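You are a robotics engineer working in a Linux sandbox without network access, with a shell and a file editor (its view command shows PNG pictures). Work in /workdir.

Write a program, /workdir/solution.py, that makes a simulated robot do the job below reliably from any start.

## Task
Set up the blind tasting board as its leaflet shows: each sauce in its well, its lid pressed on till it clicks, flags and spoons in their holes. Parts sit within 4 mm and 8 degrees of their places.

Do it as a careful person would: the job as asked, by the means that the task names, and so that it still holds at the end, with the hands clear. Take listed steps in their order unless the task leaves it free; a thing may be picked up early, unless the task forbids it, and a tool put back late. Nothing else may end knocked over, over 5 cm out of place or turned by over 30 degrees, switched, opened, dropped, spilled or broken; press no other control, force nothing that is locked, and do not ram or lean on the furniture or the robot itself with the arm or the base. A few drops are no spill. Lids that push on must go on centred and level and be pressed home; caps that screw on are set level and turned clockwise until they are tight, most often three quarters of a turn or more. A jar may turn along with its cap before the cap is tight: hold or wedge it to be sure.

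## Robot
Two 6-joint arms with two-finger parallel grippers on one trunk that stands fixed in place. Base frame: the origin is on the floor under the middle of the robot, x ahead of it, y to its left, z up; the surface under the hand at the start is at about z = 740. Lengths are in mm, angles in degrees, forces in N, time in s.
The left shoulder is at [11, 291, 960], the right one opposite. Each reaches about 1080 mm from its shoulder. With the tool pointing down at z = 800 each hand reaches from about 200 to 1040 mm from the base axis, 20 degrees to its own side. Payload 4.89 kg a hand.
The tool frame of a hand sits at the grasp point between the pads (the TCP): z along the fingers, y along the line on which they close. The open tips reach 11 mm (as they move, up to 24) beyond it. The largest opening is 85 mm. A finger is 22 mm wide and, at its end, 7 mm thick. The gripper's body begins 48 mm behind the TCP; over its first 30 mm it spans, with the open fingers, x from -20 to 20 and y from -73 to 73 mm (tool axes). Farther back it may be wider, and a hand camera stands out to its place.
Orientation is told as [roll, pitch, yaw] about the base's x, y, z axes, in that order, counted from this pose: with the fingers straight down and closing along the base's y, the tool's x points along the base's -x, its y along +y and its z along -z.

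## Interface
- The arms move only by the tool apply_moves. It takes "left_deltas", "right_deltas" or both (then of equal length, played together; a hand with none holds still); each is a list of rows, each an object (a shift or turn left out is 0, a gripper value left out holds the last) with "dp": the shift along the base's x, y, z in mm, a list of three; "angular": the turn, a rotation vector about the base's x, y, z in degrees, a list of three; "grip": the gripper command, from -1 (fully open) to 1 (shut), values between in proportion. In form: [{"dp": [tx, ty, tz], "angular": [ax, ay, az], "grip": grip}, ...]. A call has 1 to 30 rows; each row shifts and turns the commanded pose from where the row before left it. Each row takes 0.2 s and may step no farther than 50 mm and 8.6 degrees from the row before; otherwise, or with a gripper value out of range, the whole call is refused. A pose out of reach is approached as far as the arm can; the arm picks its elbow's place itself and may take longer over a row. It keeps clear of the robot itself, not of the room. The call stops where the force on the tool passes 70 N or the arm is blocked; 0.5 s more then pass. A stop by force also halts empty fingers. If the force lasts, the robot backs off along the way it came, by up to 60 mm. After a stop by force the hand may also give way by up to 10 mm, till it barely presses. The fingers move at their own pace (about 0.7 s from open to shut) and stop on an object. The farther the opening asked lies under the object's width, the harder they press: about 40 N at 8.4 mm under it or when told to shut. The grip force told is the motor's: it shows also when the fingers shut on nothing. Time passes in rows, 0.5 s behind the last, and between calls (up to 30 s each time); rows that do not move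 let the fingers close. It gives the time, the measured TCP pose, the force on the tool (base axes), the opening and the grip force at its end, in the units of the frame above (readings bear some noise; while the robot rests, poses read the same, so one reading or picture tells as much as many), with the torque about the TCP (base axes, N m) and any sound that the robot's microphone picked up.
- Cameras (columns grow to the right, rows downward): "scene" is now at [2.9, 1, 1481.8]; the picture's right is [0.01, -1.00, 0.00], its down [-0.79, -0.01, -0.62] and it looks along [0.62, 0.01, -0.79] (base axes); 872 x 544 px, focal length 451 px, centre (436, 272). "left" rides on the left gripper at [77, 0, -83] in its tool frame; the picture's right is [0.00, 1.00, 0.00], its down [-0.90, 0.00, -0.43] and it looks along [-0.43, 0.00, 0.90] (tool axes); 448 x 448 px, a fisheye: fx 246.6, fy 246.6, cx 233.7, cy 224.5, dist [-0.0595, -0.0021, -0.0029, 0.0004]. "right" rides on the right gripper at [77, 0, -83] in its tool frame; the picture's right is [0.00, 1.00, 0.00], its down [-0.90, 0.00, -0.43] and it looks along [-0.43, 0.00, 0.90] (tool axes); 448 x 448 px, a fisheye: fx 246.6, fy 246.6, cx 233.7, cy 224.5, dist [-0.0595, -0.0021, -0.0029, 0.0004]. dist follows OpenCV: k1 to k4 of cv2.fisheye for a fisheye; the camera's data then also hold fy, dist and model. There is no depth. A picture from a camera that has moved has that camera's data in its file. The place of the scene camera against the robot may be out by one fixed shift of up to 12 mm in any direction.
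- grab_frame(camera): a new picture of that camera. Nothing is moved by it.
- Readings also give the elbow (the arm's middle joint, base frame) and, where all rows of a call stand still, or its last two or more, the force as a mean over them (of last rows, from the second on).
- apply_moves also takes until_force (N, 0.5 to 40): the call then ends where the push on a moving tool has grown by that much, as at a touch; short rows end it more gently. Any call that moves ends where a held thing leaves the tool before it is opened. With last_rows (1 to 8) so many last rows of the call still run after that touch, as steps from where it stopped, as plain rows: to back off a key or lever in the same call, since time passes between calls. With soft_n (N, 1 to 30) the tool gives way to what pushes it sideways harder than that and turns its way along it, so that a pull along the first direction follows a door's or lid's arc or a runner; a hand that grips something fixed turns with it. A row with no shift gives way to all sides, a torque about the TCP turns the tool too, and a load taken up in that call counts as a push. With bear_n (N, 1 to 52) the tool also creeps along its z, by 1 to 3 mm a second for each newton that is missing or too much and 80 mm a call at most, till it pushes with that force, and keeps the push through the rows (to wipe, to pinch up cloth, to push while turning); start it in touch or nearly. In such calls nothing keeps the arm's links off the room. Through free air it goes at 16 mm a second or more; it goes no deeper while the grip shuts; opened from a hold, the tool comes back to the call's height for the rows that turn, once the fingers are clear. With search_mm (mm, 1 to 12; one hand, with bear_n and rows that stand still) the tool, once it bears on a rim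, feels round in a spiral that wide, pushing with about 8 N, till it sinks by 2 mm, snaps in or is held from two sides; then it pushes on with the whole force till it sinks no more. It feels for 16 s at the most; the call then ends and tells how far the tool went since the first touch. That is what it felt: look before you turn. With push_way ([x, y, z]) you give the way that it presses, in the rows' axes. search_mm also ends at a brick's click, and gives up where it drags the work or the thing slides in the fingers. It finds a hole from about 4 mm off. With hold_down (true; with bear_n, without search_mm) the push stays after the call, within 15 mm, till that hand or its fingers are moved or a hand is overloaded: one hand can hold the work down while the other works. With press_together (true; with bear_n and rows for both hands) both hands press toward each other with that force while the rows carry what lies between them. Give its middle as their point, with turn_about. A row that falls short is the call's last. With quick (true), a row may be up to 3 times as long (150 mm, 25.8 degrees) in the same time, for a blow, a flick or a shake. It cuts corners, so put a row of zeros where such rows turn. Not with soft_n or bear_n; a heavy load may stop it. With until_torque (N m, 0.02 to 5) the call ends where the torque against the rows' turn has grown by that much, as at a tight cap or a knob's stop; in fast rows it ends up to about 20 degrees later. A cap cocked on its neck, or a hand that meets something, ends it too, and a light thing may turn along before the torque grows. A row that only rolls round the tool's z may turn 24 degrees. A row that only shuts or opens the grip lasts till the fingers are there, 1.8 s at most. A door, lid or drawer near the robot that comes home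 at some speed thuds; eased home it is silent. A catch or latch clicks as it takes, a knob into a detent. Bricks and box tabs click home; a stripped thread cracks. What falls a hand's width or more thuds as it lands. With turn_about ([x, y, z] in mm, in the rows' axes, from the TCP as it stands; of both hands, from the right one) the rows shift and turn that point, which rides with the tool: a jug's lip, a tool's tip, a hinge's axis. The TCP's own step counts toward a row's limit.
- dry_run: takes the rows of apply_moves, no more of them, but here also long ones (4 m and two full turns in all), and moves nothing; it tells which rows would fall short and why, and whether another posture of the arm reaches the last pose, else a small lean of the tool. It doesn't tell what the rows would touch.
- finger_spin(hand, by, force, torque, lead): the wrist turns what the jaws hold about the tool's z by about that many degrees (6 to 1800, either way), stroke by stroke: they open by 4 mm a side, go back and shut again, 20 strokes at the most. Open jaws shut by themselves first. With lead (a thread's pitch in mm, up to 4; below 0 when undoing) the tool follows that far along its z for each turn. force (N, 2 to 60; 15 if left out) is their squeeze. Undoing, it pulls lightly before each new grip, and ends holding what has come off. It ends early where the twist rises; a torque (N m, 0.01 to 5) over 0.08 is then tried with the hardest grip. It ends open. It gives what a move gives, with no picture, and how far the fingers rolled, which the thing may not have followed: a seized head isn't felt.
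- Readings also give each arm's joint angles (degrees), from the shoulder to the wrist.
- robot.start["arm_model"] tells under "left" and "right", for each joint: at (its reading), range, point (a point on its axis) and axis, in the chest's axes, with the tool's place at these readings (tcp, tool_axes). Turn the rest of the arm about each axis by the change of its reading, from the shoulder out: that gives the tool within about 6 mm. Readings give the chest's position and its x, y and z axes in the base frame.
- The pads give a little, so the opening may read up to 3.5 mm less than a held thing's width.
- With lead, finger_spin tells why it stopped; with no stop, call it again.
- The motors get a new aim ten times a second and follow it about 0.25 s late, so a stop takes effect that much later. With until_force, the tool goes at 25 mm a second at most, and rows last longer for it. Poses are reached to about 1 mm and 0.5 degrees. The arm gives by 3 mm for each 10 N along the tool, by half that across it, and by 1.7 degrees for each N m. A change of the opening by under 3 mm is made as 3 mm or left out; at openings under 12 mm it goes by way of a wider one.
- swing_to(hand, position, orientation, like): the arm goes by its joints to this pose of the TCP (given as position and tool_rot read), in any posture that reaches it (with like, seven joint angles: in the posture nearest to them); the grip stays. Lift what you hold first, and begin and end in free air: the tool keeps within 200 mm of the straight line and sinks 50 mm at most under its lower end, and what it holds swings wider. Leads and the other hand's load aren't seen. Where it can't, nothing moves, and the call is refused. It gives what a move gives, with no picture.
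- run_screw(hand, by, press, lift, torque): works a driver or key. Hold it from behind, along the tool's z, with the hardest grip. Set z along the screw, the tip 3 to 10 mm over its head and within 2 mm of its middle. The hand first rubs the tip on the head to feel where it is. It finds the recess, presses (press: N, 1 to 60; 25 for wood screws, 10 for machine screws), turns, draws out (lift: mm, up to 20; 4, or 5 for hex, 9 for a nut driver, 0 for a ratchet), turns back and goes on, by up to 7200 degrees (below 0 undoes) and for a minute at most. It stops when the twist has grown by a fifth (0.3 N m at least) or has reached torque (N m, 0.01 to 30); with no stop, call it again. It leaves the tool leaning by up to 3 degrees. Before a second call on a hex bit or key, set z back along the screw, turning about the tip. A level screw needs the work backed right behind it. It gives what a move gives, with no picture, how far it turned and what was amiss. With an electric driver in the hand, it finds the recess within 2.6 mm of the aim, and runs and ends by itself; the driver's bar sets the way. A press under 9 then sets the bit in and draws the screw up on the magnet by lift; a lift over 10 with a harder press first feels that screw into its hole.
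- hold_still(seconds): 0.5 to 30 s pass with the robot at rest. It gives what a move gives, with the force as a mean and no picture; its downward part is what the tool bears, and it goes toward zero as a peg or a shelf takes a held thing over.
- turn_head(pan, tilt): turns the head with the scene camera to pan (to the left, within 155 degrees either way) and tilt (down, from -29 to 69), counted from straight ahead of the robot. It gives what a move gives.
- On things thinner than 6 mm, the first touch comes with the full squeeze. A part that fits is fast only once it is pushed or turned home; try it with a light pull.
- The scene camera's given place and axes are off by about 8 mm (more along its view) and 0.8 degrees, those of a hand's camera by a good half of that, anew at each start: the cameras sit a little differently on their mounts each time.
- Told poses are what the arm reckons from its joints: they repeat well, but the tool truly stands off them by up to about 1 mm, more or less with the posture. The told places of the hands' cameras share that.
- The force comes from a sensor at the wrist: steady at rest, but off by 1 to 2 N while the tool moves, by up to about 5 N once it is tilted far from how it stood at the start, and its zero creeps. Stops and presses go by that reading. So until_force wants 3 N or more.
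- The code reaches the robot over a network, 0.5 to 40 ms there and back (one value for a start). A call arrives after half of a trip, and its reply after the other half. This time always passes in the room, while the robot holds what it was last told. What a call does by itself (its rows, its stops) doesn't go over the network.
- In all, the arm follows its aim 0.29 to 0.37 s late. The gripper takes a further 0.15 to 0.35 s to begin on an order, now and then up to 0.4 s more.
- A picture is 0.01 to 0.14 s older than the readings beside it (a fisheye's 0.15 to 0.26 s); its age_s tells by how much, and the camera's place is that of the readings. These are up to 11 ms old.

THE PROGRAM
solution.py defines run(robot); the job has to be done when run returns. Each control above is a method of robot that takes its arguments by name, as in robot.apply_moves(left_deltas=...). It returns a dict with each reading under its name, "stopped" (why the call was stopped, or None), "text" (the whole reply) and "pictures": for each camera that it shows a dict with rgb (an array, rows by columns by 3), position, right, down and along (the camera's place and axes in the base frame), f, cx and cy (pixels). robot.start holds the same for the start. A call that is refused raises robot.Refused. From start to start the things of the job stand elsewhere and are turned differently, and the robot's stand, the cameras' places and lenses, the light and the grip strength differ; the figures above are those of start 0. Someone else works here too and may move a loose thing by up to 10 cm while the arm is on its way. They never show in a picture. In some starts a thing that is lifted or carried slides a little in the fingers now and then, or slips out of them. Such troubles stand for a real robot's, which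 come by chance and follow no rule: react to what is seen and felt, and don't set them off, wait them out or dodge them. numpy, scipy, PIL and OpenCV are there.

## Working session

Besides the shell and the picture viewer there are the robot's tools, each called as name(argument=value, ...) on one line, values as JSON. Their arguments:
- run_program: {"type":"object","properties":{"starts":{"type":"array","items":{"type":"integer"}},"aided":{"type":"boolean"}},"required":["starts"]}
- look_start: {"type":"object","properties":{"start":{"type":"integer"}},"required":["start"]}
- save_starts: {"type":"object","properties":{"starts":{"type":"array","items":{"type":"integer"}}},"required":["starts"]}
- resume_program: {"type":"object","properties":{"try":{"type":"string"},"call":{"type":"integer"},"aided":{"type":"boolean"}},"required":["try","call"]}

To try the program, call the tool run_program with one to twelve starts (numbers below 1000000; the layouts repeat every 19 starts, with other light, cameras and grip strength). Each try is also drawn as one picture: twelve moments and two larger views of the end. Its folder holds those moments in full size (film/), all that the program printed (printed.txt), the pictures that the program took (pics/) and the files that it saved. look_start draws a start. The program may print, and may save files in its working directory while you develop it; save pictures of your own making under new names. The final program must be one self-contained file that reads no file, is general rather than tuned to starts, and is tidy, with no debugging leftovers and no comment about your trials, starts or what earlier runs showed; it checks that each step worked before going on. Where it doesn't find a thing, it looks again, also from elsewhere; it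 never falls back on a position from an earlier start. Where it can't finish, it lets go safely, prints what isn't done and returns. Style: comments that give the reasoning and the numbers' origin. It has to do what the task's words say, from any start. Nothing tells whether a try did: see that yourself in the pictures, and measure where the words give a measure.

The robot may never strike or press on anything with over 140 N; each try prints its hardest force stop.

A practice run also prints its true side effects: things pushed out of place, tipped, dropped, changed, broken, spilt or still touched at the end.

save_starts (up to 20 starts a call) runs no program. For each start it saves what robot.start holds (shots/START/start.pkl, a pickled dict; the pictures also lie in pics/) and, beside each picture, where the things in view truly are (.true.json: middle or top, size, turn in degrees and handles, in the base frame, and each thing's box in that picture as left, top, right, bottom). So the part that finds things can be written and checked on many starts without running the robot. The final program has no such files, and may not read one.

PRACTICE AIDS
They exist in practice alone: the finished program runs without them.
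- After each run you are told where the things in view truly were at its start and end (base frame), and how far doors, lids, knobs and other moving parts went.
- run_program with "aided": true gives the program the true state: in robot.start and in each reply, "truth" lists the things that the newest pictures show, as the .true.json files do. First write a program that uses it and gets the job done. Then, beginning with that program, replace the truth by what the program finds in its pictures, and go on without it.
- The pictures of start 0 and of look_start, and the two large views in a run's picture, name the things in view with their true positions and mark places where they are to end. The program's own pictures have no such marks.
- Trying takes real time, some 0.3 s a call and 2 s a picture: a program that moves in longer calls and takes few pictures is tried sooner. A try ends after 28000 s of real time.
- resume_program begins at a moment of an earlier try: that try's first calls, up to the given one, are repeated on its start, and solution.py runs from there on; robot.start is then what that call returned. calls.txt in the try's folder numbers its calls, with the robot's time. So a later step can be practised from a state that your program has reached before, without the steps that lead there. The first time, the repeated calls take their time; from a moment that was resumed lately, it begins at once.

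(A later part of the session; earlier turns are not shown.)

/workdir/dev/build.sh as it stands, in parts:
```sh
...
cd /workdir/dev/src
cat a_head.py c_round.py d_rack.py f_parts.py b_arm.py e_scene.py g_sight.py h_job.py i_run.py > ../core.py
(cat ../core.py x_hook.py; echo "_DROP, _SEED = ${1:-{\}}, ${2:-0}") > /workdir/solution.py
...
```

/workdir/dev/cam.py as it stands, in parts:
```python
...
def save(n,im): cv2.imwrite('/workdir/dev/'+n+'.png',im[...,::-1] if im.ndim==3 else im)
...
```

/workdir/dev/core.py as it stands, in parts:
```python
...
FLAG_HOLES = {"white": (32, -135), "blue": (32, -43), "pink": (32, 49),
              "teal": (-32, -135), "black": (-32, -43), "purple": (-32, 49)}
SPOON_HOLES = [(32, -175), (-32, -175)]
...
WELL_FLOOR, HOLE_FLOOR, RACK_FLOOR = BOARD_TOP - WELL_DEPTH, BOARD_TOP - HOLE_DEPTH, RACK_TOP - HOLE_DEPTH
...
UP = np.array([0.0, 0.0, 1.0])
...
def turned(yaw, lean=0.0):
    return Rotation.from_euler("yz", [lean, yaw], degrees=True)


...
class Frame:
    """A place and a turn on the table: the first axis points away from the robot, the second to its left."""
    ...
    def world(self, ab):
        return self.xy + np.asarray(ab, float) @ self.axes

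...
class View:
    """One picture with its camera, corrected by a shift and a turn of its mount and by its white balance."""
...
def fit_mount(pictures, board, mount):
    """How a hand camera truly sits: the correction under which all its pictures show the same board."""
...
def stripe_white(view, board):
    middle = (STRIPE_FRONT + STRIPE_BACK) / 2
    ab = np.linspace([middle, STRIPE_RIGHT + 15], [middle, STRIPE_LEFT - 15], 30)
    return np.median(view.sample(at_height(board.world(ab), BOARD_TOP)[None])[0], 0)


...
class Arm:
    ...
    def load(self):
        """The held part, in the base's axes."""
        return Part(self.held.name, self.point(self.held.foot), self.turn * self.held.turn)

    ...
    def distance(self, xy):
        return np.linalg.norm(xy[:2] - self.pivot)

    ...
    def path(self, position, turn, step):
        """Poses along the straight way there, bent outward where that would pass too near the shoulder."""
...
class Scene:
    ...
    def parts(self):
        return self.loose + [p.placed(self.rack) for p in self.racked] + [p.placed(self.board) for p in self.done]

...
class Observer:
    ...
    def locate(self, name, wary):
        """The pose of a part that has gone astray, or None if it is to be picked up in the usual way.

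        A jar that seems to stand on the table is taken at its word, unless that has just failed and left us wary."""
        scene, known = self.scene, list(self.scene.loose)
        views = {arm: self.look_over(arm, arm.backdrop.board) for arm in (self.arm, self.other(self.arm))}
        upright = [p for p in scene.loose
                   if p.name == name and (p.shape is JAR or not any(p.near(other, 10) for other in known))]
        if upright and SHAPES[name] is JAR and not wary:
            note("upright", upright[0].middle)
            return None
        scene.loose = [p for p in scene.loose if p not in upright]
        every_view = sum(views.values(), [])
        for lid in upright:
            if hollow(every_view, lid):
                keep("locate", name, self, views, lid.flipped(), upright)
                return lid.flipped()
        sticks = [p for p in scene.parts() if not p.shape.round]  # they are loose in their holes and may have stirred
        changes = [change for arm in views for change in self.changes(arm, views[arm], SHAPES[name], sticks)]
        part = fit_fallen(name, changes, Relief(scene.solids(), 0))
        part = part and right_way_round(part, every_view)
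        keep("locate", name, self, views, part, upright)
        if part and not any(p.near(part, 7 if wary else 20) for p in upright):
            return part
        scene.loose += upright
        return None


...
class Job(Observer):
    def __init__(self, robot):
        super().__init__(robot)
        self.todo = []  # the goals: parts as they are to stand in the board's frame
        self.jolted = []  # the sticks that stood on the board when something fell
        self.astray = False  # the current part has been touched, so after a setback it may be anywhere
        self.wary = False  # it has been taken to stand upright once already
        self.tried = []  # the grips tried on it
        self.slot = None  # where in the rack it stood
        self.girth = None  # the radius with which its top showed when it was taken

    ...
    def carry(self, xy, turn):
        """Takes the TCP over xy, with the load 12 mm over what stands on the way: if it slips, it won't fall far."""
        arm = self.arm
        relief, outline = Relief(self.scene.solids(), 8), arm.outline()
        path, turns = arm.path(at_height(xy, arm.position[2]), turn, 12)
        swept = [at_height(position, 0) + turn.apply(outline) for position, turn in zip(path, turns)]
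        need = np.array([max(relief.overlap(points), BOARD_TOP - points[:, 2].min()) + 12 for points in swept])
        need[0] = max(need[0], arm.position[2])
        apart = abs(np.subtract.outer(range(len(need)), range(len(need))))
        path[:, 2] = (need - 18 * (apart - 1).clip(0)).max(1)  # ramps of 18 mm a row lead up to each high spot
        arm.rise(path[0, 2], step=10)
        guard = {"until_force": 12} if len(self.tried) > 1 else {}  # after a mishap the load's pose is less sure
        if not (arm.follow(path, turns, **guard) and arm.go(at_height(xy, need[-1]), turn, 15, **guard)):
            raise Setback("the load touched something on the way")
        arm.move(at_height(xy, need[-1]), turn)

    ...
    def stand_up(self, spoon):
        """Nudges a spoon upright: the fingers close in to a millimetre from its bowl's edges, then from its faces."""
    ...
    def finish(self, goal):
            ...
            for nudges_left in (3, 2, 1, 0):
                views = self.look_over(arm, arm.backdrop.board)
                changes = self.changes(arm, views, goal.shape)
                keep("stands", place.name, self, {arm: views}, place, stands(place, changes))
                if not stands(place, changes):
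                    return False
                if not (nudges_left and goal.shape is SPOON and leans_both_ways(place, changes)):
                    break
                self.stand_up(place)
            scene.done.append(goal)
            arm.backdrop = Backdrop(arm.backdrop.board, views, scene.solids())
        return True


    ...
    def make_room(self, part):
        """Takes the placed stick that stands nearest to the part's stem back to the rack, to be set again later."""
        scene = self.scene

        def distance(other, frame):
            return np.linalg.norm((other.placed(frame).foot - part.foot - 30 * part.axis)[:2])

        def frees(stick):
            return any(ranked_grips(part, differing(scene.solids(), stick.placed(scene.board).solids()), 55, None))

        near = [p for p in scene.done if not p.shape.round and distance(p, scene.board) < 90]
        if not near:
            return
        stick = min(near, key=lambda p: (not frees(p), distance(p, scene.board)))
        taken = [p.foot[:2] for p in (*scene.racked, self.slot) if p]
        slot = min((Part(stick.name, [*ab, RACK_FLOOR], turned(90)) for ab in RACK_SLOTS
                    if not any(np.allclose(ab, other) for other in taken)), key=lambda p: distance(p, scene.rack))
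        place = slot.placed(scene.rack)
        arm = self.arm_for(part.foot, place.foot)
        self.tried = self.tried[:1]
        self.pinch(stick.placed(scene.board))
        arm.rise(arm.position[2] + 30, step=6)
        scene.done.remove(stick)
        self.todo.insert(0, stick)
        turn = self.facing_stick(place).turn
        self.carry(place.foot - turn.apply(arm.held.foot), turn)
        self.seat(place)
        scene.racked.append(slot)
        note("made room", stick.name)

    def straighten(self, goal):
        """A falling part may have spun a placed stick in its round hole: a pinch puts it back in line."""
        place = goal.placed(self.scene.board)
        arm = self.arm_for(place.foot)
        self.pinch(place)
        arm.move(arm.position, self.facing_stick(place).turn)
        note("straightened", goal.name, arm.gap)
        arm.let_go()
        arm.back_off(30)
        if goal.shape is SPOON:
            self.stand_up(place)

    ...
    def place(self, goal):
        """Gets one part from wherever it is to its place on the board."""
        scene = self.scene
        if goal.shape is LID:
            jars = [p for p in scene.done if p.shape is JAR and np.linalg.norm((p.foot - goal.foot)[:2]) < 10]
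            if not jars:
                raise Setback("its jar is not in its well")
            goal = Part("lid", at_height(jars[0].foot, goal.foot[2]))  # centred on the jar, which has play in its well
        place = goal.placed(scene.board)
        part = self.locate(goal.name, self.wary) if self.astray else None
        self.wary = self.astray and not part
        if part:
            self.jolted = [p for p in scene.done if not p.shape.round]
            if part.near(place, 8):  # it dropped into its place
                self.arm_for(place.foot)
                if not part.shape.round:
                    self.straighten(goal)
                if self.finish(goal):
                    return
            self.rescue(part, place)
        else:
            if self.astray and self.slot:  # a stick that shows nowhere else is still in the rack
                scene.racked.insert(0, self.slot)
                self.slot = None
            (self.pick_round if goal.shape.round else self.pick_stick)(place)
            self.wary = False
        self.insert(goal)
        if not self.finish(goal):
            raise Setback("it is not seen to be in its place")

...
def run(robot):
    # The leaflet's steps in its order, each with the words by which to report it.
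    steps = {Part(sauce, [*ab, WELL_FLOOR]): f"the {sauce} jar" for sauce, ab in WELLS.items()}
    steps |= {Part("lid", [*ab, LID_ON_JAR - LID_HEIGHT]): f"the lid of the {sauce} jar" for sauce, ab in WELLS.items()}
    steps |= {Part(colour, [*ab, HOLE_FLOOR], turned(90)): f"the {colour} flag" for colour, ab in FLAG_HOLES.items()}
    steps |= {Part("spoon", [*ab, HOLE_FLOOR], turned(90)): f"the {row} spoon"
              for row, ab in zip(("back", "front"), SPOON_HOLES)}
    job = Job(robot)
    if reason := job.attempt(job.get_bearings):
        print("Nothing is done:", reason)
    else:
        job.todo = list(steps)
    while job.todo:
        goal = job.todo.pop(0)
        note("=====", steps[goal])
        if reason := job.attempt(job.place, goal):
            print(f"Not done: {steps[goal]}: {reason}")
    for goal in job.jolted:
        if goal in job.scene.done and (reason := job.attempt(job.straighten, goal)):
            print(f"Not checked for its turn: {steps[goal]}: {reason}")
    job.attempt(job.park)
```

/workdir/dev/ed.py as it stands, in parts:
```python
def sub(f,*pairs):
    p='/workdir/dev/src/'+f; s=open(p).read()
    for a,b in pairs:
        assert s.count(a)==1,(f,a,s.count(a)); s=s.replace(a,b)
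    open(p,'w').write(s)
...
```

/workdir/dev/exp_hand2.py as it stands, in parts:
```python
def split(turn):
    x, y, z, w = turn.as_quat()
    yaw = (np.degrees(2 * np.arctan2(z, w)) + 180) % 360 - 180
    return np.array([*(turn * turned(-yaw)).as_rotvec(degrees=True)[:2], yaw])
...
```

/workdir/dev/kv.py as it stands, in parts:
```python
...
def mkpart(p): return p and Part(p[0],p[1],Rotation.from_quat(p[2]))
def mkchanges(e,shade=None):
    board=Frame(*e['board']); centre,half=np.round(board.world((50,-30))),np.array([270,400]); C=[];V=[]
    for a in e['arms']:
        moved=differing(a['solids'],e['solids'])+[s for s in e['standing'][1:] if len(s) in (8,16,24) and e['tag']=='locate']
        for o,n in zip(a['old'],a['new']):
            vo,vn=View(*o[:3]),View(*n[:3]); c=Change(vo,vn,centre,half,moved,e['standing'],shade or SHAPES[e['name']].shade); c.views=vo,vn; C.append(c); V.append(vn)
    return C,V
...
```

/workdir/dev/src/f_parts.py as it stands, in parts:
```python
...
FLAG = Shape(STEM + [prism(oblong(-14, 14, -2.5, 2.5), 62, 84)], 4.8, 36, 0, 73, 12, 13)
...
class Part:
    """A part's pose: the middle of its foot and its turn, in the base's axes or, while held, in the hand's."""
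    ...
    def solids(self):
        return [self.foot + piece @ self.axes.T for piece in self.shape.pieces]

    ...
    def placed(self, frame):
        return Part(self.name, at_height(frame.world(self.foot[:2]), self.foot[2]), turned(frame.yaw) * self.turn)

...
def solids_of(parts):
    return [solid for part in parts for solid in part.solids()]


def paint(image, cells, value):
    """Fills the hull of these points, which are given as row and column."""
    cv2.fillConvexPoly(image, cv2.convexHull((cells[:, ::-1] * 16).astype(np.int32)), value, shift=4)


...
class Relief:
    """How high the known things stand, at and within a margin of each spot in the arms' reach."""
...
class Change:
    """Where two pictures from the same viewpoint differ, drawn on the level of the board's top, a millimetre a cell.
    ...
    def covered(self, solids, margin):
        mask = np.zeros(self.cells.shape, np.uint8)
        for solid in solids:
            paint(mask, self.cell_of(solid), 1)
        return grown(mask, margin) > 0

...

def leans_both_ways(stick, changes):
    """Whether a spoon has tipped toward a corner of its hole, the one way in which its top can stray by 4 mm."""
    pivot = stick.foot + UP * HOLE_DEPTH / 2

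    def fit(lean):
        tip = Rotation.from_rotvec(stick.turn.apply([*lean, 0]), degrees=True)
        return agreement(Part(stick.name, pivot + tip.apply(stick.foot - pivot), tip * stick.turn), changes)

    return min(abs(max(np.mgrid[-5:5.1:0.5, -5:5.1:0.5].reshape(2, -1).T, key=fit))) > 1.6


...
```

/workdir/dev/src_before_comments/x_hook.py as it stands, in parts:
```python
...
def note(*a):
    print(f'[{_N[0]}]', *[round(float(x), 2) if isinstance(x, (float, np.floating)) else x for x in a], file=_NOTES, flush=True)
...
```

View /workdir/dev/m1.png

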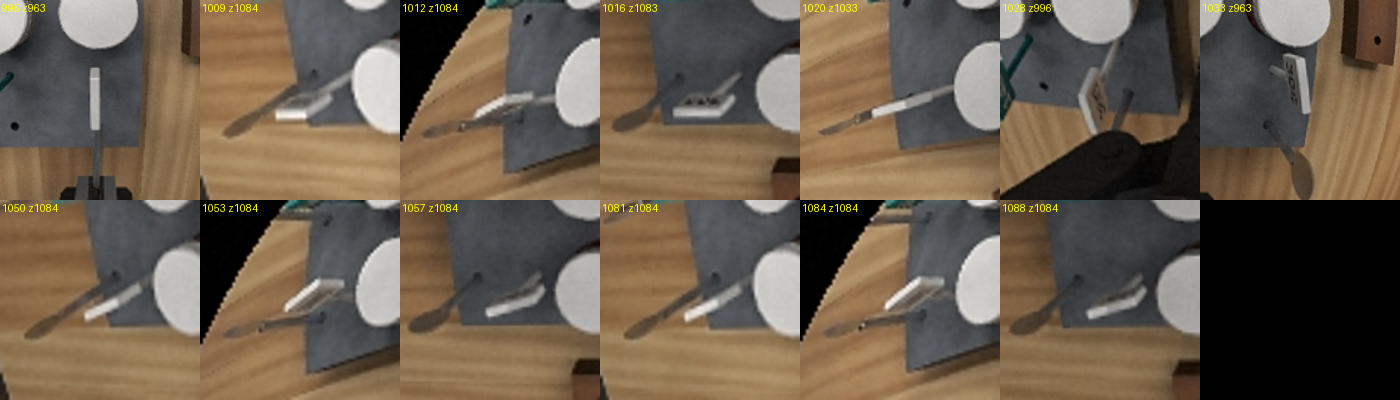

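```bash
cd /workdir/runs/027_start1068/pics; python - <<'EOF'
from PIL import Image,ImageDraw
import json
ns=[981,987,995,1028,1033]
M=Image.new('RGB',(448*3,448*2))
for k,n in enumerate(ns):
    im=Image.open(f'{n}_left.png').convert('RGB'); ImageDraw.Draw(im).text((4,4),str(n),fill='yellow'); M.paste(im,(448*(k%3),448*(k//3)))
    print(n,json.load(open(f'{n}_left.json'))['position'])
M.save('/workdir/dev/m1.png')
EOF
```

```text
981 [621.6, 62.1, 994.6]
987 [533.1, -11.1, 962.3]
995 [533.5, -10.4, 962.8]
1028 [622.1, 105.4, 996.3]
1033 [468.2, -10.0, 963.0]
```

View /workdir/dev/m1.png

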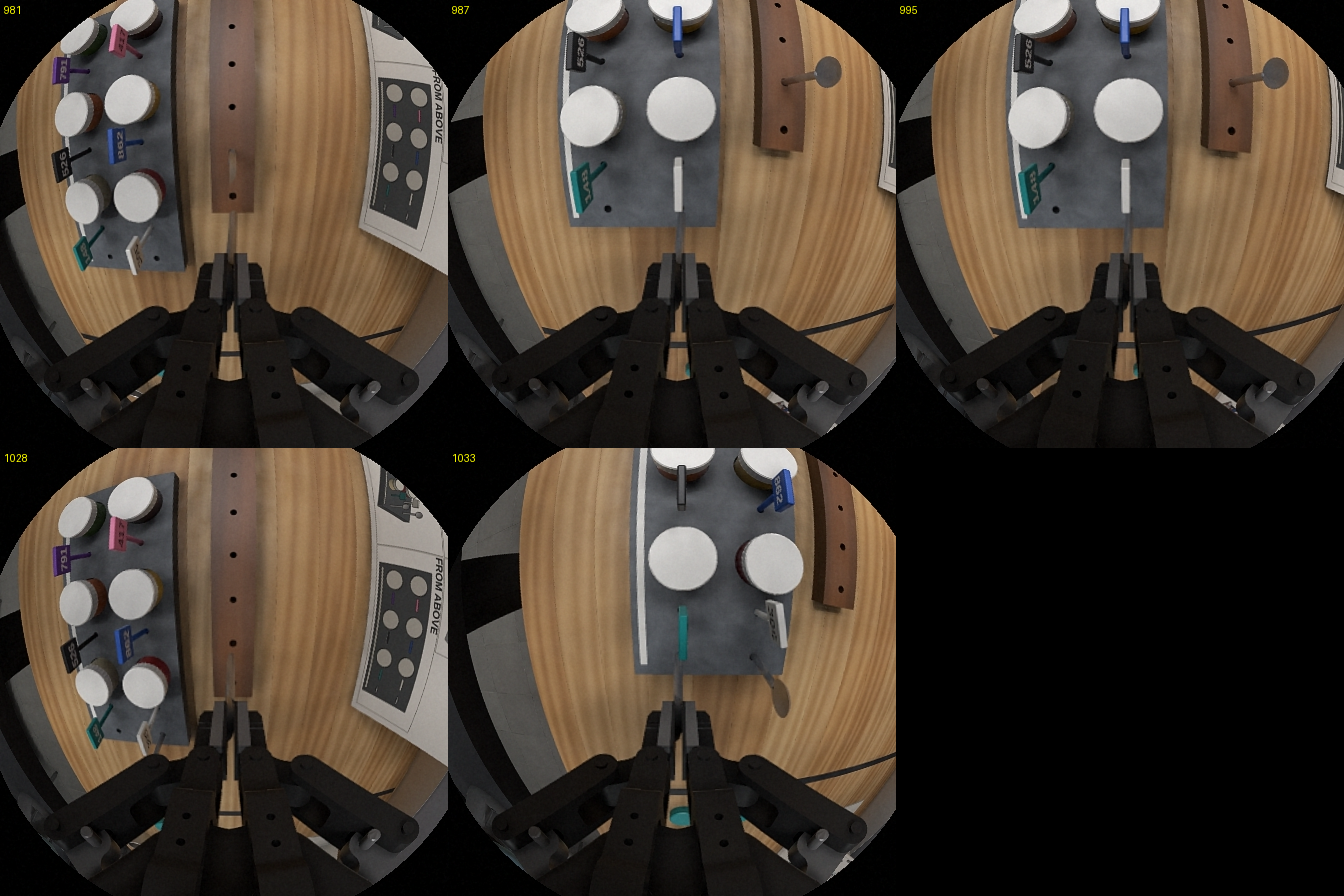

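```bash
cd /workdir/runs/027_start1068/pics; python - <<'EOF'
from PIL import Image,ImageDraw,ImageEnhance
ns=[981,1028,987,1033]
M=Image.new('RGB',(300*4,750))
for k,n in enumerate(ns):
    im=ImageEnhance.Brightness(Image.open(f'{n}_left.png').convert('RGB').crop((202,170,262,320))).enhance(1.5).resize((300,750),Image.BICUBIC); d=ImageDraw.Draw(im); d.text((4,4),str(n),fill='yellow')
    for r in range(180,320,10): d.line((0,(r-170)*5,12,(r-170)*5),fill='cyan'); d.text((14,(r-170)*5-5),str(r),fill='cyan')
    M.paste(im,(300*k,0))
M.save('/workdir/dev/m1.png')
EOF
sed -n '960,980p' ../calls.txt
```

```text
960 1237.3 s grab_frame
961 1239.3 s apply_moves
962 1242.3 s apply_moves
963 1247.5 s apply_moves
964 1248.8 s apply_moves
965 1250.6 s apply_moves
966 1251.6 s apply_moves
967 1252.4 s apply_moves
968 1252.4 s grab_frame
969 1256.2 s apply_moves
970 1257.2 s apply_moves
971 1258.0 s apply_moves
972 1258.8 s apply_moves
973 1258.8 s grab_frame
974 1259.7 s apply_moves
975 1260.5 s apply_moves
976 1261.2 s apply_moves
977 1262.0 s apply_moves
978 1263.2 s apply_moves
979 1281.8 s apply_moves
980 1282.8 s apply_moves
```

View /workdir/dev/m1.png

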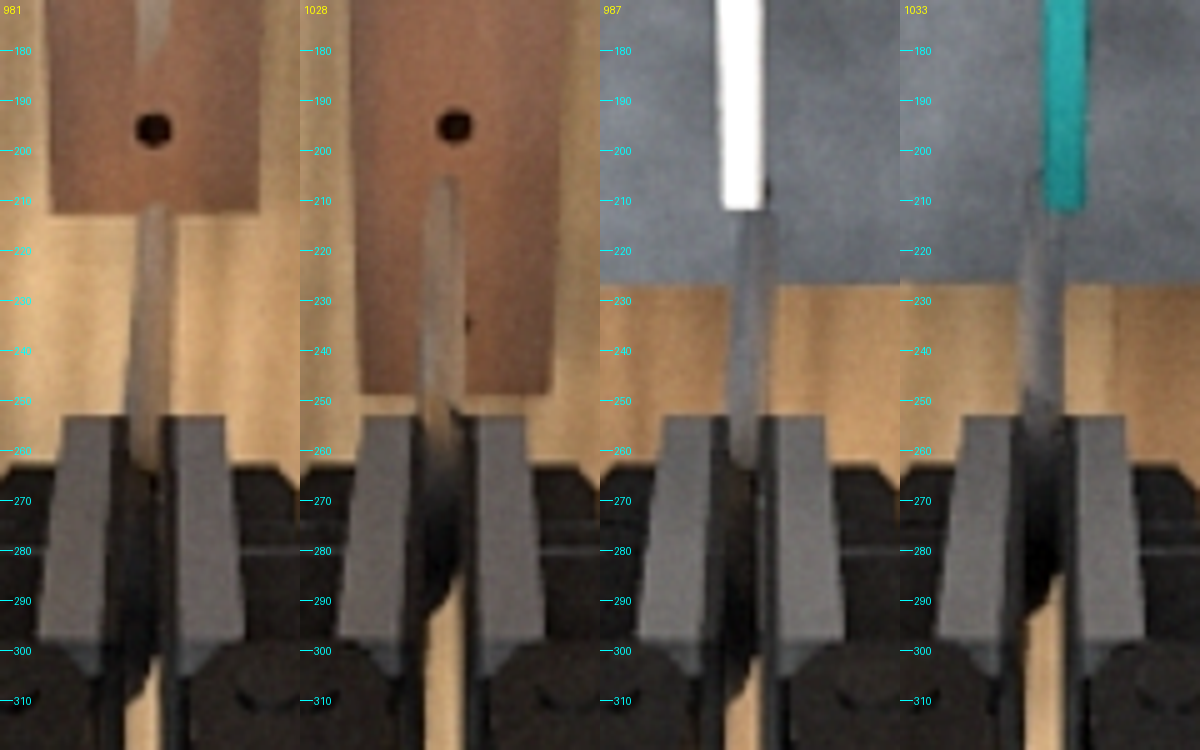

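```bash
cd /workdir/runs; python - <<'EOF'
import glob,re,collections
import numpy as np
D=collections.defaultdict(list)
for f in sorted(glob.glob('0[12][0-9]_*/notes.txt')):
    if int(f[:3])<15: continue
    cur=None;trouble=False;low=None
    for l in open(f):
        if '=====' in l: cur=l.split('=====')[1].strip(); trouble=False
        if 'SETBACK' in l: trouble=True
        if not cur or trouble: continue
        kind='lid' if 'lid' in cur else 'jar' if 'jar' in cur else 'flag' if 'flag' in cur else 'spoon'
        m=re.search(r'\] lowered (\S+)',l)
        if m: D[kind].append((float(m[1]),f[:11],l.split()[0]))
        if 'slid to' in l: print(f[:11],kind,l.strip())
for k,v in D.items():
    a=np.array([x[0] for x in v]); print(k,len(a),np.percentile(a,[5,50,90]).round(1),[x[0] for x in sorted(v)[::-1] if x[0]>3])
EOF
```

```text
016_start17 jar [179] slid to [  0.04  -0.43 -36.2 ]
018_start23 jar [170] slid to [  1.25   0.14 -42.1 ]
018_start24 jar [222] slid to [  3.37   0.88 -53.5 ]
018_start27 lid [603] slid to [  0.62   0.58 -29.29]
018_start28 jar [262] slid to [ -5.45   0.61 -31.29]
021_start30 jar [147] slid to [  0.18   0.24 -42.33]
021_start30 lid [681] slid to [  0.82   0.43 -18.95]
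021_start34 jar [126] slid to [  0.12   0.4  -42.06]
021_start35 jar [92] slid to [ -3.48   1.05 -50.27]
jar 209 [-0.2  0.2  9.9] [21.3, 17.22, 12.0, 11.69, 11.3, 11.2, 11.0, 10.9, 10.9, 10.9, 10.8, 10.8, 10.6, 10.6, 10.5, 10.2, 10.2, 10.1, 10.0, 9.9, 9.9, 9.9, 9.8, 9.8, 9.7, 9.7, 9.69, 9.61, 9.61, 9.6, 9.6, 9.5, 9.5, 9.4, 9.39, 8.23, 6.4, 4.4]
lid 211 [0.7 1.1 5.3] [12.6, 6.3, 6.1, 6.0, 5.8, 5.6, 5.6, 5.6, 5.6, 5.6, 5.5, 5.5, 5.48, 5.4, 5.4, 5.4, 5.39, 5.39, 5.31, 5.3, 5.3, 5.3, 5.3, 5.2, 5.2, 5.2, 5.2, 5.2, 5.1, 5.1, 5.1, 5.1, 5.1, 5.01, 5.0, 5.0, 5.0, 5.0, 4.9, 4.3, 4.3]
flag 177 [-0.2  0.1 19.2] [22.7, 22.3, 21.4, 20.3, 20.2, 20.0, 20.0, 20.0, 19.8, 19.7, 19.6, 19.5, 19.5, 19.4, 19.2, 19.2, 19.2, 19.2, 19.2, 19.2, 19.11, 19.1, 19.1, 19.1, 19.1, 19.1, 19.1, 19.0, 19.0, 19.0, 19.0, 19.0, 19.0, 19.0, 18.9, 18.9, 18.9, 18.9, 18.81, 18.8, 18.8, 18.8, 18.8, 18.71, 18.7, 18.7, 18.7, 18.7, 18.6, 18.6, 18.6, 18.5, 18.5, 18.4, 18.4, 18.3, 18.01, 17.9, 15.8, 13.7, 9.2, 8.0, 5.4, 5.1, 4.9, 4.7, 4.4, 3.6]
spoon 62 [-0.1 18.5 19.3] [21.2, 20.4, 19.6, 19.4, 19.3, 19.3, 19.3, 19.3, 19.2, 19.2, 19.1, 19.1, 18.9, 18.9, 18.9, 18.9, 18.9, 18.9, 18.8, 18.8, 18.8, 18.8, 18.8, 18.7, 18.7, 18.7, 18.6, 18.6, 18.6, 18.51, 18.5, 18.5, 18.4, 18.4, 18.4, 18.3, 17.8, 10.4]
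```

```bash
cd /workdir/dev; sed -n 1,30p t_loc.py; ls keeps | wc -l; ls keeps | tail -30 | tr '\n' ' '
```

```text
"""t_loc.py glob kind: refit of all kept 'locate' cases"""
from kv import *
import glob,os,time
SKIP=[('016_start16',n) for n in (1235,1260,1285,1310,1333,1356,1379,1571,1598,1621,1671,1723)]+[('016_start18',n) for n in (1515,1540,1564,1589,1640,1768,1801,1826,1852,1884,1919,1946,1980)]+[('016_start16',n) for n in (883,907,932,956,981,1006,1032)]+[('016_start18',n) for n in (618,651,685,709,733,765,789,1045,1068,1092,1118,1141,1166,1190)]
def cases(pat,kind):
    for d in sorted(glob.glob('/workdir/runs/'+pat)):
        run=os.path.basename(d); f=f'/workdir/dev/keeps/{run}.pkl'
        if not os.path.exists(f):
            os.makedirs('/workdir/dev/keeps',exist_ok=True); pickle.dump(load(run)[1],open(f,'wb'))
        for e in pickle.load(open(f,'rb')):
            if (run,e['n']) in SKIP: continue
            if e['tag']=='locate' and SHAPES[e['name']].round==(kind=='round'): yield run,e
def truth(e,part):
    T=sorted((t for t in e['truth'] if e['name'] in t['name']),key=lambda t:np.linalg.norm(np.array(t['centre'])-(part.middle if part else 0)))
    return T and (T[0]['centre'],T[0]['tilt'],T[0]['yaw'])
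def level(p,C):
    lean=90*round(p.tilt/90); yaw=np.degrees(np.arctan2(p.axis[1],p.axis[0]))
    return settle_pose(Part.about(p.name,p.middle,turned(yaw,lean)),C,3,300,np.array([1,1,1,0,0,1]))
if __name__=='__main__':
  np.set_printoptions(precision=1,suppress=True,linewidth=200)
  for run,e in cases(sys.argv[1],sys.argv[2]):
    C,V=mkchanges(e); old=mkpart(e['part'])
    p=fit_fallen(e['name'],C,Relief(e['solids'],0)); p=p and right_way_round(p,V)
    s=lambda p:p and f'{p.middle} t{p.tilt:.0f} a{agreement(p,C):.0f}'
    print(run[:3]+run[9:],e['n'],e['name'],'| old',s(old),'| new',s(p),'| T',truth(e,p or old),flush=True)
51
021_start32.pkl 021_start33.pkl 021_start34.pkl 021_start35.pkl 021_start36.pkl 021_start37.pkl 021_start38.pkl 021_start39.pkl 022_start31.pkl 022_start32.pkl 022_start33.pkl 022_start34.pkl 022_start35.pkl 022_start37.pkl 022_start40.pkl 022_start41.pkl 024_start44.pkl 024_start45.pkl 024_start46.pkl 024_start47.pkl 024_start48.pkl 024_start49.pkl 024_start50.pkl 024_start51.pkl load_015_start14.pkl load_015_start15.pkl load_016_start16.pkl load_016_start17.pkl load_016_start18.pkl load_016_start19.pkl 
```

```bash
cd /workdir/dev; sed -n 1,30p kv.py
```

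```text
"""kv.py RUN n: change maps of a kept entry"""
import sys; from data import *
import core; from core import *
def load(run): return pickle.load(open(f'/workdir/runs/{run}/log.pkl','rb'))
def mkpart(p): return p and Part(p[0],p[1],Rotation.from_quat(p[2]))
def mkchanges(e,shade=None):
    board=Frame(*e['board']); centre,half=np.round(board.world((50,-30))),np.array([270,400]); C=[];V=[]
    for a in e['arms']:
        moved=differing(a['solids'],e['solids'])+[s for s in e['standing'][1:] if len(s) in (8,16,24) and e['tag']=='locate']
        for o,n in zip(a['old'],a['new']):
            vo,vn=View(*o[:3]),View(*n[:3]); c=Change(vo,vn,centre,half,moved,e['standing'],shade or SHAPES[e['name']].shade); c.views=vo,vn; C.append(c); V.append(vn)
    return C,V
def draw(e,C,part,at=None,r=130):
    ims=[];lab=[]
    for k,c in enumerate(C):
        P=[Plan(v,Frame(*(c.corner+[270,400]),0),np.array([270,400]),BOARD_TOP,1.0).rgb for v in c.views]
        m=np.zeros(c.cells.shape+(3,)); m[...,0]=c.cells.clip(0)*255; m[...,2]=(-c.cells).clip(0)*120; m[c.cells==0]=70
        if part:
            mask=c.covered(part.solids(),0).astype(np.uint8); edge=cv2.dilate(mask,np.ones((3,3)))-mask; m[edge>0]=(0,255,0)
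        for im in (*P,m):
            if at is not None:
                i,j=c.cell_of(np.array([at]))[0].astype(int); im=np.pad(im,((300,300),(300,300),(0,0)))[i+300-r:i+300+r,j+300-r:j+300+r]
            else: im=cv2.resize(im,None,fx=.55,fy=.55,interpolation=cv2.INTER_AREA)
            ims.append(im[::-1,::-1])
    n=len(C)
    if at is None: sheet(ims,3)
    else: sheet([ims[3*k+j] for j in range(3) for k in range(n)],n)
if __name__=='__main__':
    e=[e for e in load(sys.argv[1])[1] if e['n']==int(sys.argv[2])][0]
    C,V=mkchanges(e); part=mkpart(e['part'])
```

```bash
cd /workdir/dev; cat > t_stir.py <<'EOF'
from t_loc import *
import json
from PIL import Image
def stir(stick,C,new):
    return [int(np.sum((c.cells>0)&c.covered(stick.solids()[-1:],3)&~c.covered(new.solids(),8))) for c in C]
# 1068
def pv(n):
    f=f'/workdir/runs/027_start1068/pics/{n}_left'; p=json.load(open(f+'.json')); p={k:(np.array(v) if isinstance(v,list) else v) for k,v in p.items()}
    p['rgb']=np.array(Image.open(f+'.png').convert('RGB')); return p
b=Frame(502,88,0)
m,b=fit_mount([pv(n) for n in (1009,1012,1016,981,987,1020)],b,np.zeros(6)) or (np.zeros(6),b)
w=stripe_white(View(pv(1016),m),b); print(m,b.xy,w)
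new=Part('spoon',[*SPOON_HOLES[1],HOLE_FLOOR],turned(90)).placed(b)
for old,nw in (((1009,1012,1016),(1050,1053,1057)),((1050,1053,1057),(1081,1084,1088))):
    C=[Change(View(pv(o),m,w),View(pv(n),m,w),np.round(b.world((50,-30))),np.array([270,400]),[],[],FLAG.shade) for o,n in zip(old,nw)]
    print({k:stir(Part(k,[*ab,HOLE_FLOOR],turned(90)).placed(b),C,new) for k,ab in FLAG_HOLES.items()})
allv=[]
for d in sorted(glob.glob('/workdir/runs/024*')):
    run=os.path.basename(d); prev={}
    for e in pickle.load(open(f'keeps/{run}.pkl','rb')):
        if e['tag']!='stands': continue
        C,V=mkchanges(e); b=Frame(*e['board']); new=mkpart(e['part'])
        for k,ab in FLAG_HOLES.items():
            s=Part(k,[*ab,HOLE_FLOOR],turned(90)).placed(b)
            if k==e['name'] or not any(a.shape==s.solids()[-1].shape and abs(a-s.solids()[-1]).max()<3 for a in e['standing']): continue
            T=[t for t in e['truth'] if t['name']==k+' flag']; t=T and (T[0]['centre'],T[0]['yaw'])
            v=stir(s,C,new); allv.append(sum(v))
            if sum(v)>25: print(run[-2:],e['n'],e['name'],'->',k,v,prev.get(k),t)
            prev[k]=t
print(len(allv),np.percentile(allv,[50,90,95,99]))
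EOF
python t_stir.py
```

```text
[ 3.31  1.1  -0.44  0.55 -0.07 -0.11] [502.24  87.82] [189.43 186.89 184.09]
{'white': [719, 694, 424], 'blue': [97, 9, 63], 'pink': [37, 0, 41], 'teal': [0, 0, 0], 'black': [64, 86, 8], 'purple': [99, 51, 2]}
{'white': [16, 0, 0], 'blue': [60, 2, 109], 'pink': [0, 9, 31], 'teal': [0, 1, 0], 'black': [35, 127, 0], 'purple': [6, 19, 7]}
44 1154 black -> blue [12, 8, 24] ([484.0, 145.0, 788.0], -90.0) ([484.0, 145.0, 788.0], -90.0)
44 1188 purple -> blue [0, 0, 70] ([484.0, 145.0, 788.0], -90.0) ([484.0, 145.0, 788.0], -90.0)
44 1188 purple -> pink [19, 0, 16] ([482.0, 238.0, 788.0], -90.0) ([482.0, 238.0, 788.0], -90.0)
44 1330 spoon -> white [4, 20, 6] ([482.0, 52.0, 788.0], -89.0) ([482.0, 52.0, 788.0], -89.0)
44 1330 spoon -> blue [27, 0, 20] ([484.0, 145.0, 788.0], -90.0) ([484.0, 145.0, 788.0], -90.0)
45 820 pink -> blue [87, 1, 21] None ([484.0, 96.0, 788.0], -90.0)
45 866 teal -> blue [74, 4, 13] ([484.0, 96.0, 788.0], -90.0) ([484.0, 96.0, 788.0], -90.0)
45 866 teal -> pink [32, 5, 19] None ([484.0, 189.0, 788.0], -90.0)
45 899 black -> blue [93, 6, 66] ([484.0, 96.0, 788.0], -90.0) ([484.0, 96.0, 788.0], -90.0)
45 899 black -> pink [52, 0, 27] ([484.0, 189.0, 788.0], -90.0) ([484.0, 189.0, 788.0], -90.0)
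45 945 purple -> white [5, 8, 33] ([483.0, 2.0, 788.0], 90.0) ([483.0, 2.0, 788.0], 90.0)
45 945 purple -> blue [14, 21, 128] ([484.0, 96.0, 788.0], -90.0) ([484.0, 96.0, 788.0], -90.0)
45 945 purple -> pink [29, 16, 19] ([484.0, 189.0, 788.0], -90.0) ([484.0, 189.0, 788.0], -90.0)
45 945 purple -> black [25, 64, 2] None ([420.0, 93.0, 788.0], -90.0)
45 994 spoon -> blue [155, 8, 55] ([484.0, 96.0, 788.0], -90.0) ([484.0, 96.0, 788.0], -90.0)
45 994 spoon -> pink [16, 1, 26] ([484.0, 189.0, 788.0], -90.0) ([484.0, 189.0, 788.0], -90.0)
45 994 spoon -> black [7, 120, 0] ([420.0, 93.0, 788.0], -90.0) ([420.0, 93.0, 788.0], -90.0)
45 994 spoon -> purple [59, 0, 52] None ([419.0, 185.0, 788.0], -90.0)
45 1133 spoon -> white [914, 794, 652] ([483.0, 2.0, 788.0], 90.0) ([480.0, 1.0, 788.0], 90.0)
45 1133 spoon -> blue [273, 171, 68] ([484.0, 96.0, 788.0], -90.0) ([483.0, 96.0, 788.0], -91.0)
45 1133 spoon -> pink [642, 499, 604] ([484.0, 189.0, 788.0], -90.0) ([483.0, 186.0, 788.0], -90.0)
45 1133 spoon -> teal [68, 0, 396] ([420.0, 1.0, 788.0], -90.0) ([415.0, 2.0, 788.0], -82.0)
45 1133 spoon -> black [90, 333, 23] ([420.0, 93.0, 788.0], -90.0) ([419.0, 93.0, 788.0], -91.0)
45 1133 spoon -> purple [129, 76, 4] ([419.0, 185.0, 788.0], -90.0) ([419.0, 185.0, 788.0], -91.0)
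45 1167 spoon -> white [935, 801, 726] ([480.0, 1.0, 788.0], 90.0) ([480.0, 1.0, 788.0], 90.0)
45 1167 spoon -> blue [153, 144, 119] ([483.0, 96.0, 788.0], -91.0) ([483.0, 96.0, 788.0], -91.0)
45 1167 spoon -> pink [711, 513, 568] ([483.0, 186.0, 788.0], -90.0) ([483.0, 186.0, 788.0], -90.0)
45 1167 spoon -> teal [48, 0, 399] ([415.0, 2.0, 788.0], -82.0) ([415.0, 2.0, 788.0], -82.0)
45 1167 spoon -> black [112, 388, 20] ([419.0, 93.0, 788.0], -91.0) ([419.0, 93.0, 788.0], -91.0)
45 1167 spoon -> purple [57, 27, 22] ([419.0, 185.0, 788.0], -91.0) ([419.0, 185.0, 788.0], -91.0)
46 934 pink -> white [0, 0, 27] ([484.0, -49.0, 788.0], -90.0) ([484.0, -49.0, 788.0], -90.0)
46 934 pink -> blue [135, 10, 28] None ([486.0, 47.0, 788.0], -90.0)
46 1032 black -> white [45, 8, 0] ([484.0, -49.0, 788.0], -90.0) ([484.0, -49.0, 788.0], -90.0)
46 1107 purple -> blue [35, 0, 57] ([486.0, 47.0, 788.0], -90.0) ([486.0, 47.0, 788.0], -90.0)
46 1107 purple -> teal [33, 0, 0] ([422.0, -46.0, 788.0], -90.0) ([422.0, -46.0, 788.0], -90.0)
46 1107 purple -> black [23, 0, 6] None ([421.0, 43.0, 788.0], -90.0)
46 1267 spoon -> blue [106, 0, 110] ([486.0, 47.0, 788.0], -90.0) ([486.0, 47.0, 788.0], -90.0)
46 1267 spoon -> black [0, 0, 59] ([421.0, 43.0, 788.0], -90.0) ([421.0, 43.0, 788.0], -90.0)
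47 792 blue -> white [0, 5, 44] None ([484.0, 52.0, 788.0], -90.0)
47 828 pink -> white [0, 4, 57] ([484.0, 52.0, 788.0], -90.0) ([484.0, 52.0, 788.0], -90.0)
47 828 pink -> blue [12, 3, 42] None ([484.0, 147.0, 788.0], -90.0)
47 1010 black -> white [0, 0, 37] ([484.0, 52.0, 788.0], -90.0) ([484.0, 52.0, 788.0], -90.0)
47 1010 black -> blue [6, 28, 0] ([482.0, 146.0, 788.0], -128.0) ([482.0, 146.0, 788.0], -128.0)
47 1010 black -> pink [23, 12, 12] ([485.0, 239.0, 788.0], -90.0) ([485.0, 239.0, 788.0], -90.0)
47 1199 spoon -> white [58, 8, 0] ([484.0, 52.0, 788.0], -90.0) ([484.0, 52.0, 788.0], -90.0)
47 1199 spoon -> teal [4, 26, 4] ([420.0, 52.0, 788.0], 89.0) ([420.0, 52.0, 788.0], 89.0)
47 1199 spoon -> black [4, 34, 107] ([420.0, 147.0, 788.0], -90.0) ([420.0, 147.0, 788.0], -90.0)
47 1246 spoon -> white [45, 45, 0] ([484.0, 52.0, 788.0], -90.0) ([484.0, 52.0, 788.0], -90.0)
47 1246 spoon -> pink [24, 7, 0] ([485.0, 239.0, 788.0], -90.0) ([485.0, 239.0, 788.0], -90.0)
47 1246 spoon -> teal [6, 35, 2] ([420.0, 52.0, 788.0], 89.0) ([420.0, 52.0, 788.0], 89.0)
47 1246 spoon -> black [0, 64, 99] ([420.0, 147.0, 788.0], -90.0) ([420.0, 147.0, 788.0], -90.0)
48 1070 blue -> white [4, 5, 35] None ([684.0, -99.0, 788.0], -89.0)
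48 1120 pink -> white [48, 2, 0] ([684.0, -99.0, 788.0], -89.0) ([684.0, -99.0, 788.0], -89.0)
48 1120 pink -> blue [68, 4, 18] None ([683.0, -3.0, 788.0], -90.0)
48 1220 teal -> blue [24, 0, 456] ([683.0, -3.0, 788.0], -90.0) ([683.0, -3.0, 788.0], -90.0)
48 1220 teal -> pink [3, 1, 142] None ([683.0, 89.0, 788.0], -90.0)
48 1306 black -> blue [24, 0, 32] ([683.0, -3.0, 788.0], -90.0) ([683.0, -3.0, 788.0], -90.0)
48 1306 black -> teal [0, 72, 0] None ([620.0, -99.0, 788.0], 90.0)
48 1368 purple -> white [3, 4, 29] ([684.0, -99.0, 788.0], -89.0) ([684.0, -99.0, 788.0], -89.0)
48 1368 purple -> blue [52, 10, 33] ([683.0, -3.0, 788.0], -90.0) ([683.0, -3.0, 788.0], -90.0)
48 1368 purple -> teal [37, 2, 42] ([620.0, -99.0, 788.0], 90.0) ([620.0, -99.0, 788.0], 90.0)
48 1412 spoon -> blue [22, 0, 20] ([683.0, -3.0, 788.0], -90.0) ([683.0, -3.0, 788.0], -90.0)
48 1412 spoon -> teal [4, 23, 0] ([620.0, -99.0, 788.0], 90.0) ([620.0, -99.0, 788.0], 90.0)
48 1412 spoon -> black [0, 39, 85] ([619.0, -7.0, 788.0], -91.0) ([619.0, -7.0, 788.0], -91.0)
48 1456 spoon -> blue [31, 0, 26] ([683.0, -3.0, 788.0], -90.0) ([683.0, -3.0, 788.0], -90.0)
48 1456 spoon -> teal [42, 1, 0] ([620.0, -99.0, 788.0], 90.0) ([620.0, -99.0, 788.0], 90.0)
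48 1456 spoon -> black [29, 13, 108] ([619.0, -7.0, 788.0], -91.0) ([619.0, -7.0, 788.0], -91.0)
49 836 pink -> blue [0, 1, 71] None ([434.0, 44.0, 788.0], -90.0)
49 871 teal -> white [0, 0, 35] ([434.0, -49.0, 788.0], -90.0) ([434.0, -49.0, 788.0], -90.0)
49 871 teal -> blue [4, 0, 77] ([434.0, 44.0, 788.0], -90.0) ([434.0, 44.0, 788.0], -90.0)
49 908 black -> blue [9, 1, 97] ([434.0, 44.0, 788.0], -90.0) ([434.0, 44.0, 788.0], -90.0)
49 977 purple -> white [0, 0, 48] ([434.0, -49.0, 788.0], -90.0) ([434.0, -49.0, 788.0], -90.0)
49 977 purple -> blue [0, 2, 104] ([434.0, 44.0, 788.0], -90.0) ([433.0, 44.0, 788.0], -90.0)
49 977 purple -> pink [16, 0, 13] ([433.0, 139.0, 788.0], -90.0) ([433.0, 139.0, 788.0], -90.0)
49 977 purple -> black [8, 30, 34] None ([370.0, 43.0, 788.0], -90.0)
49 1071 spoon -> white [48, 13, 0] ([434.0, -49.0, 788.0], -90.0) ([434.0, -49.0, 788.0], -90.0)
49 1071 spoon -> blue [63, 5, 11] ([433.0, 44.0, 788.0], -90.0) ([433.0, 44.0, 788.0], -90.0)
49 1119 spoon -> black [0, 46, 103] ([370.0, 43.0, 788.0], -90.0) ([370.0, 43.0, 788.0], -90.0)
49 1119 spoon -> purple [0, 0, 28] ([370.0, 135.0, 788.0], -90.0) ([370.0, 135.0, 788.0], -90.0)
50 809 pink -> white [0, 0, 26] ([485.0, 1.0, 788.0], -90.0) ([485.0, 1.0, 788.0], -90.0)
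50 846 teal -> blue [42, 14, 6] ([482.0, 95.0, 788.0], -90.0) ([482.0, 95.0, 788.0], -90.0)
50 1022 purple -> blue [33, 2, 9] ([482.0, 95.0, 788.0], -90.0) ([482.0, 95.0, 788.0], -90.0)
50 1059 spoon -> pink [52, 0, 1] ([484.0, 189.0, 788.0], -90.0) ([484.0, 189.0, 788.0], -90.0)
50 1088 spoon -> white [0, 0, 48] ([485.0, 1.0, 788.0], -90.0) ([485.0, 1.0, 788.0], -90.0)
50 1088 spoon -> blue [0, 5, 69] ([482.0, 95.0, 788.0], -90.0) ([482.0, 95.0, 788.0], -90.0)
50 1088 spoon -> pink [77, 1, 0] ([484.0, 189.0, 788.0], -90.0) ([484.0, 189.0, 788.0], -90.0)
50 1181 spoon -> black [30, 0, 15] ([421.0, 94.0, 788.0], 90.0) ([421.0, 94.0, 788.0], 90.0)
51 1112 blue -> white [0, 0, 36] None ([434.0, 1.0, 788.0], -90.0)
51 1149 pink -> blue [13, 2, 93] None ([433.0, 96.0, 788.0], -90.0)
51 1191 teal -> blue [0, 0, 41] ([433.0, 96.0, 788.0], -90.0) ([433.0, 96.0, 788.0], -90.0)
51 1251 black -> blue [68, 2, 7] ([433.0, 96.0, 788.0], -90.0) ([433.0, 96.0, 788.0], -90.0)
51 1251 black -> teal [30, 0, 0] None ([372.0, 1.0, 788.0], -89.0)
51 1299 purple -> white [0, 0, 26] ([434.0, 1.0, 788.0], -90.0) ([434.0, 1.0, 788.0], -90.0)
51 1299 purple -> blue [66, 0, 0] ([433.0, 96.0, 788.0], -90.0) ([433.0, 96.0, 788.0], -90.0)
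51 1434 spoon -> blue [48, 0, 0] ([433.0, 96.0, 788.0], -90.0) ([433.0, 96.0, 788.0], -90.0)
228 [  16.5   124.9   217.3  1779.31]
```

```bash
cd /workdir/dev; cat > c7.py <<'EOF'
from ed import *
sub('f_parts.py',
('''def paint(image, cells, value):''','''def sticks_among(parts):
    return [part for part in parts if not part.shape.round]


def paint(image, cells, value):'''),
('''def leans_both_ways(''','''def stirred(stick, changes, newcomer):
    """Whether a stick's head has moved. Shimmering edges make up to 250 square mm, a turn by 8 degrees over 400."""
    heads = [change.covered(stick.solids()[-1:], 3) & ~change.covered(newcomer.solids(), 8) for change in changes]
    return sum(np.sum(change.cells[head] > 0) for change, head in zip(changes, heads)) > 300


def leans_both_ways('''))
sub('g_sight.py',('''        sticks = [p for p in scene.parts() if not p.shape.round]  #''','''        sticks = sticks_among(scene.parts())  #'''))
sub('h_job.py',
('''        self.jolted = []  # the sticks that stood on the board when something fell
''','''        self.jolted = set()  # the placed sticks that have stirred, or that stood by when something fell
'''),
('''        relief, outline = Relief(self.scene.solids(), 8), arm.outline()
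        path, turns''','''        # A load can slide down in the fingers by some 15 mm, and a stick turns at a touch: sticks get that much more.
        raised = [solid + UP * 15 for solid in solids_of(sticks_among(self.scene.parts()))]
        relief, outline = Relief(self.scene.solids() + raised, 8), arm.outline()
        path, turns'''),
('''                self.stand_up(place)
            scene.done.append(goal)
''','''                self.stand_up(place)
            self.jolted |= {p for p in sticks_among(scene.done) if stirred(p.placed(scene.board), changes, place)}
            note("jolted", [p.name for p in self.jolted])
            scene.done.append(goal)
'''))
sub('i_run.py',
('''        near = [p for p in scene.done if not p.shape.round and distance(p, scene.board) < 90]
''','''        near = [p for p in sticks_among(scene.done) if distance(p, scene.board) < 90]
'''),
('''            self.jolted = [p for p in scene.done if not p.shape.round]
''','''            self.jolted.update(sticks_among(scene.done))
'''),
('''        """A falling part may have spun a placed stick in its round hole: a pinch puts it back in line."""
''','''        """A jolt may have spun a placed stick in its hole: a pinch puts it back in line."""
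'''),
('''    for goal in job.jolted:
        if goal in job.scene.done and (reason''','''    for goal in job.scene.done:
        if goal in job.jolted and (reason'''))
EOF
python c7.py; bash build.sh; python final.py /tmp/fin.py; grep -n "not p.shape.round\|jolted" core.py
```

```text
_DROP, _SEED = {}, 0
1857 lines
1358:        self.jolted = set()  # the placed sticks that have stirred, or that stood by when something fell
1598:            self.jolted |= {p for p in sticks_among(scene.done) if stirred(p.placed(scene.board), changes, place)}
1599:            note("jolted", [p.name for p in self.jolted])
1815:            self.jolted.update(sticks_among(scene.done))
1886:        if goal in job.jolted and (reason := job.attempt(job.straighten, goal)):
```

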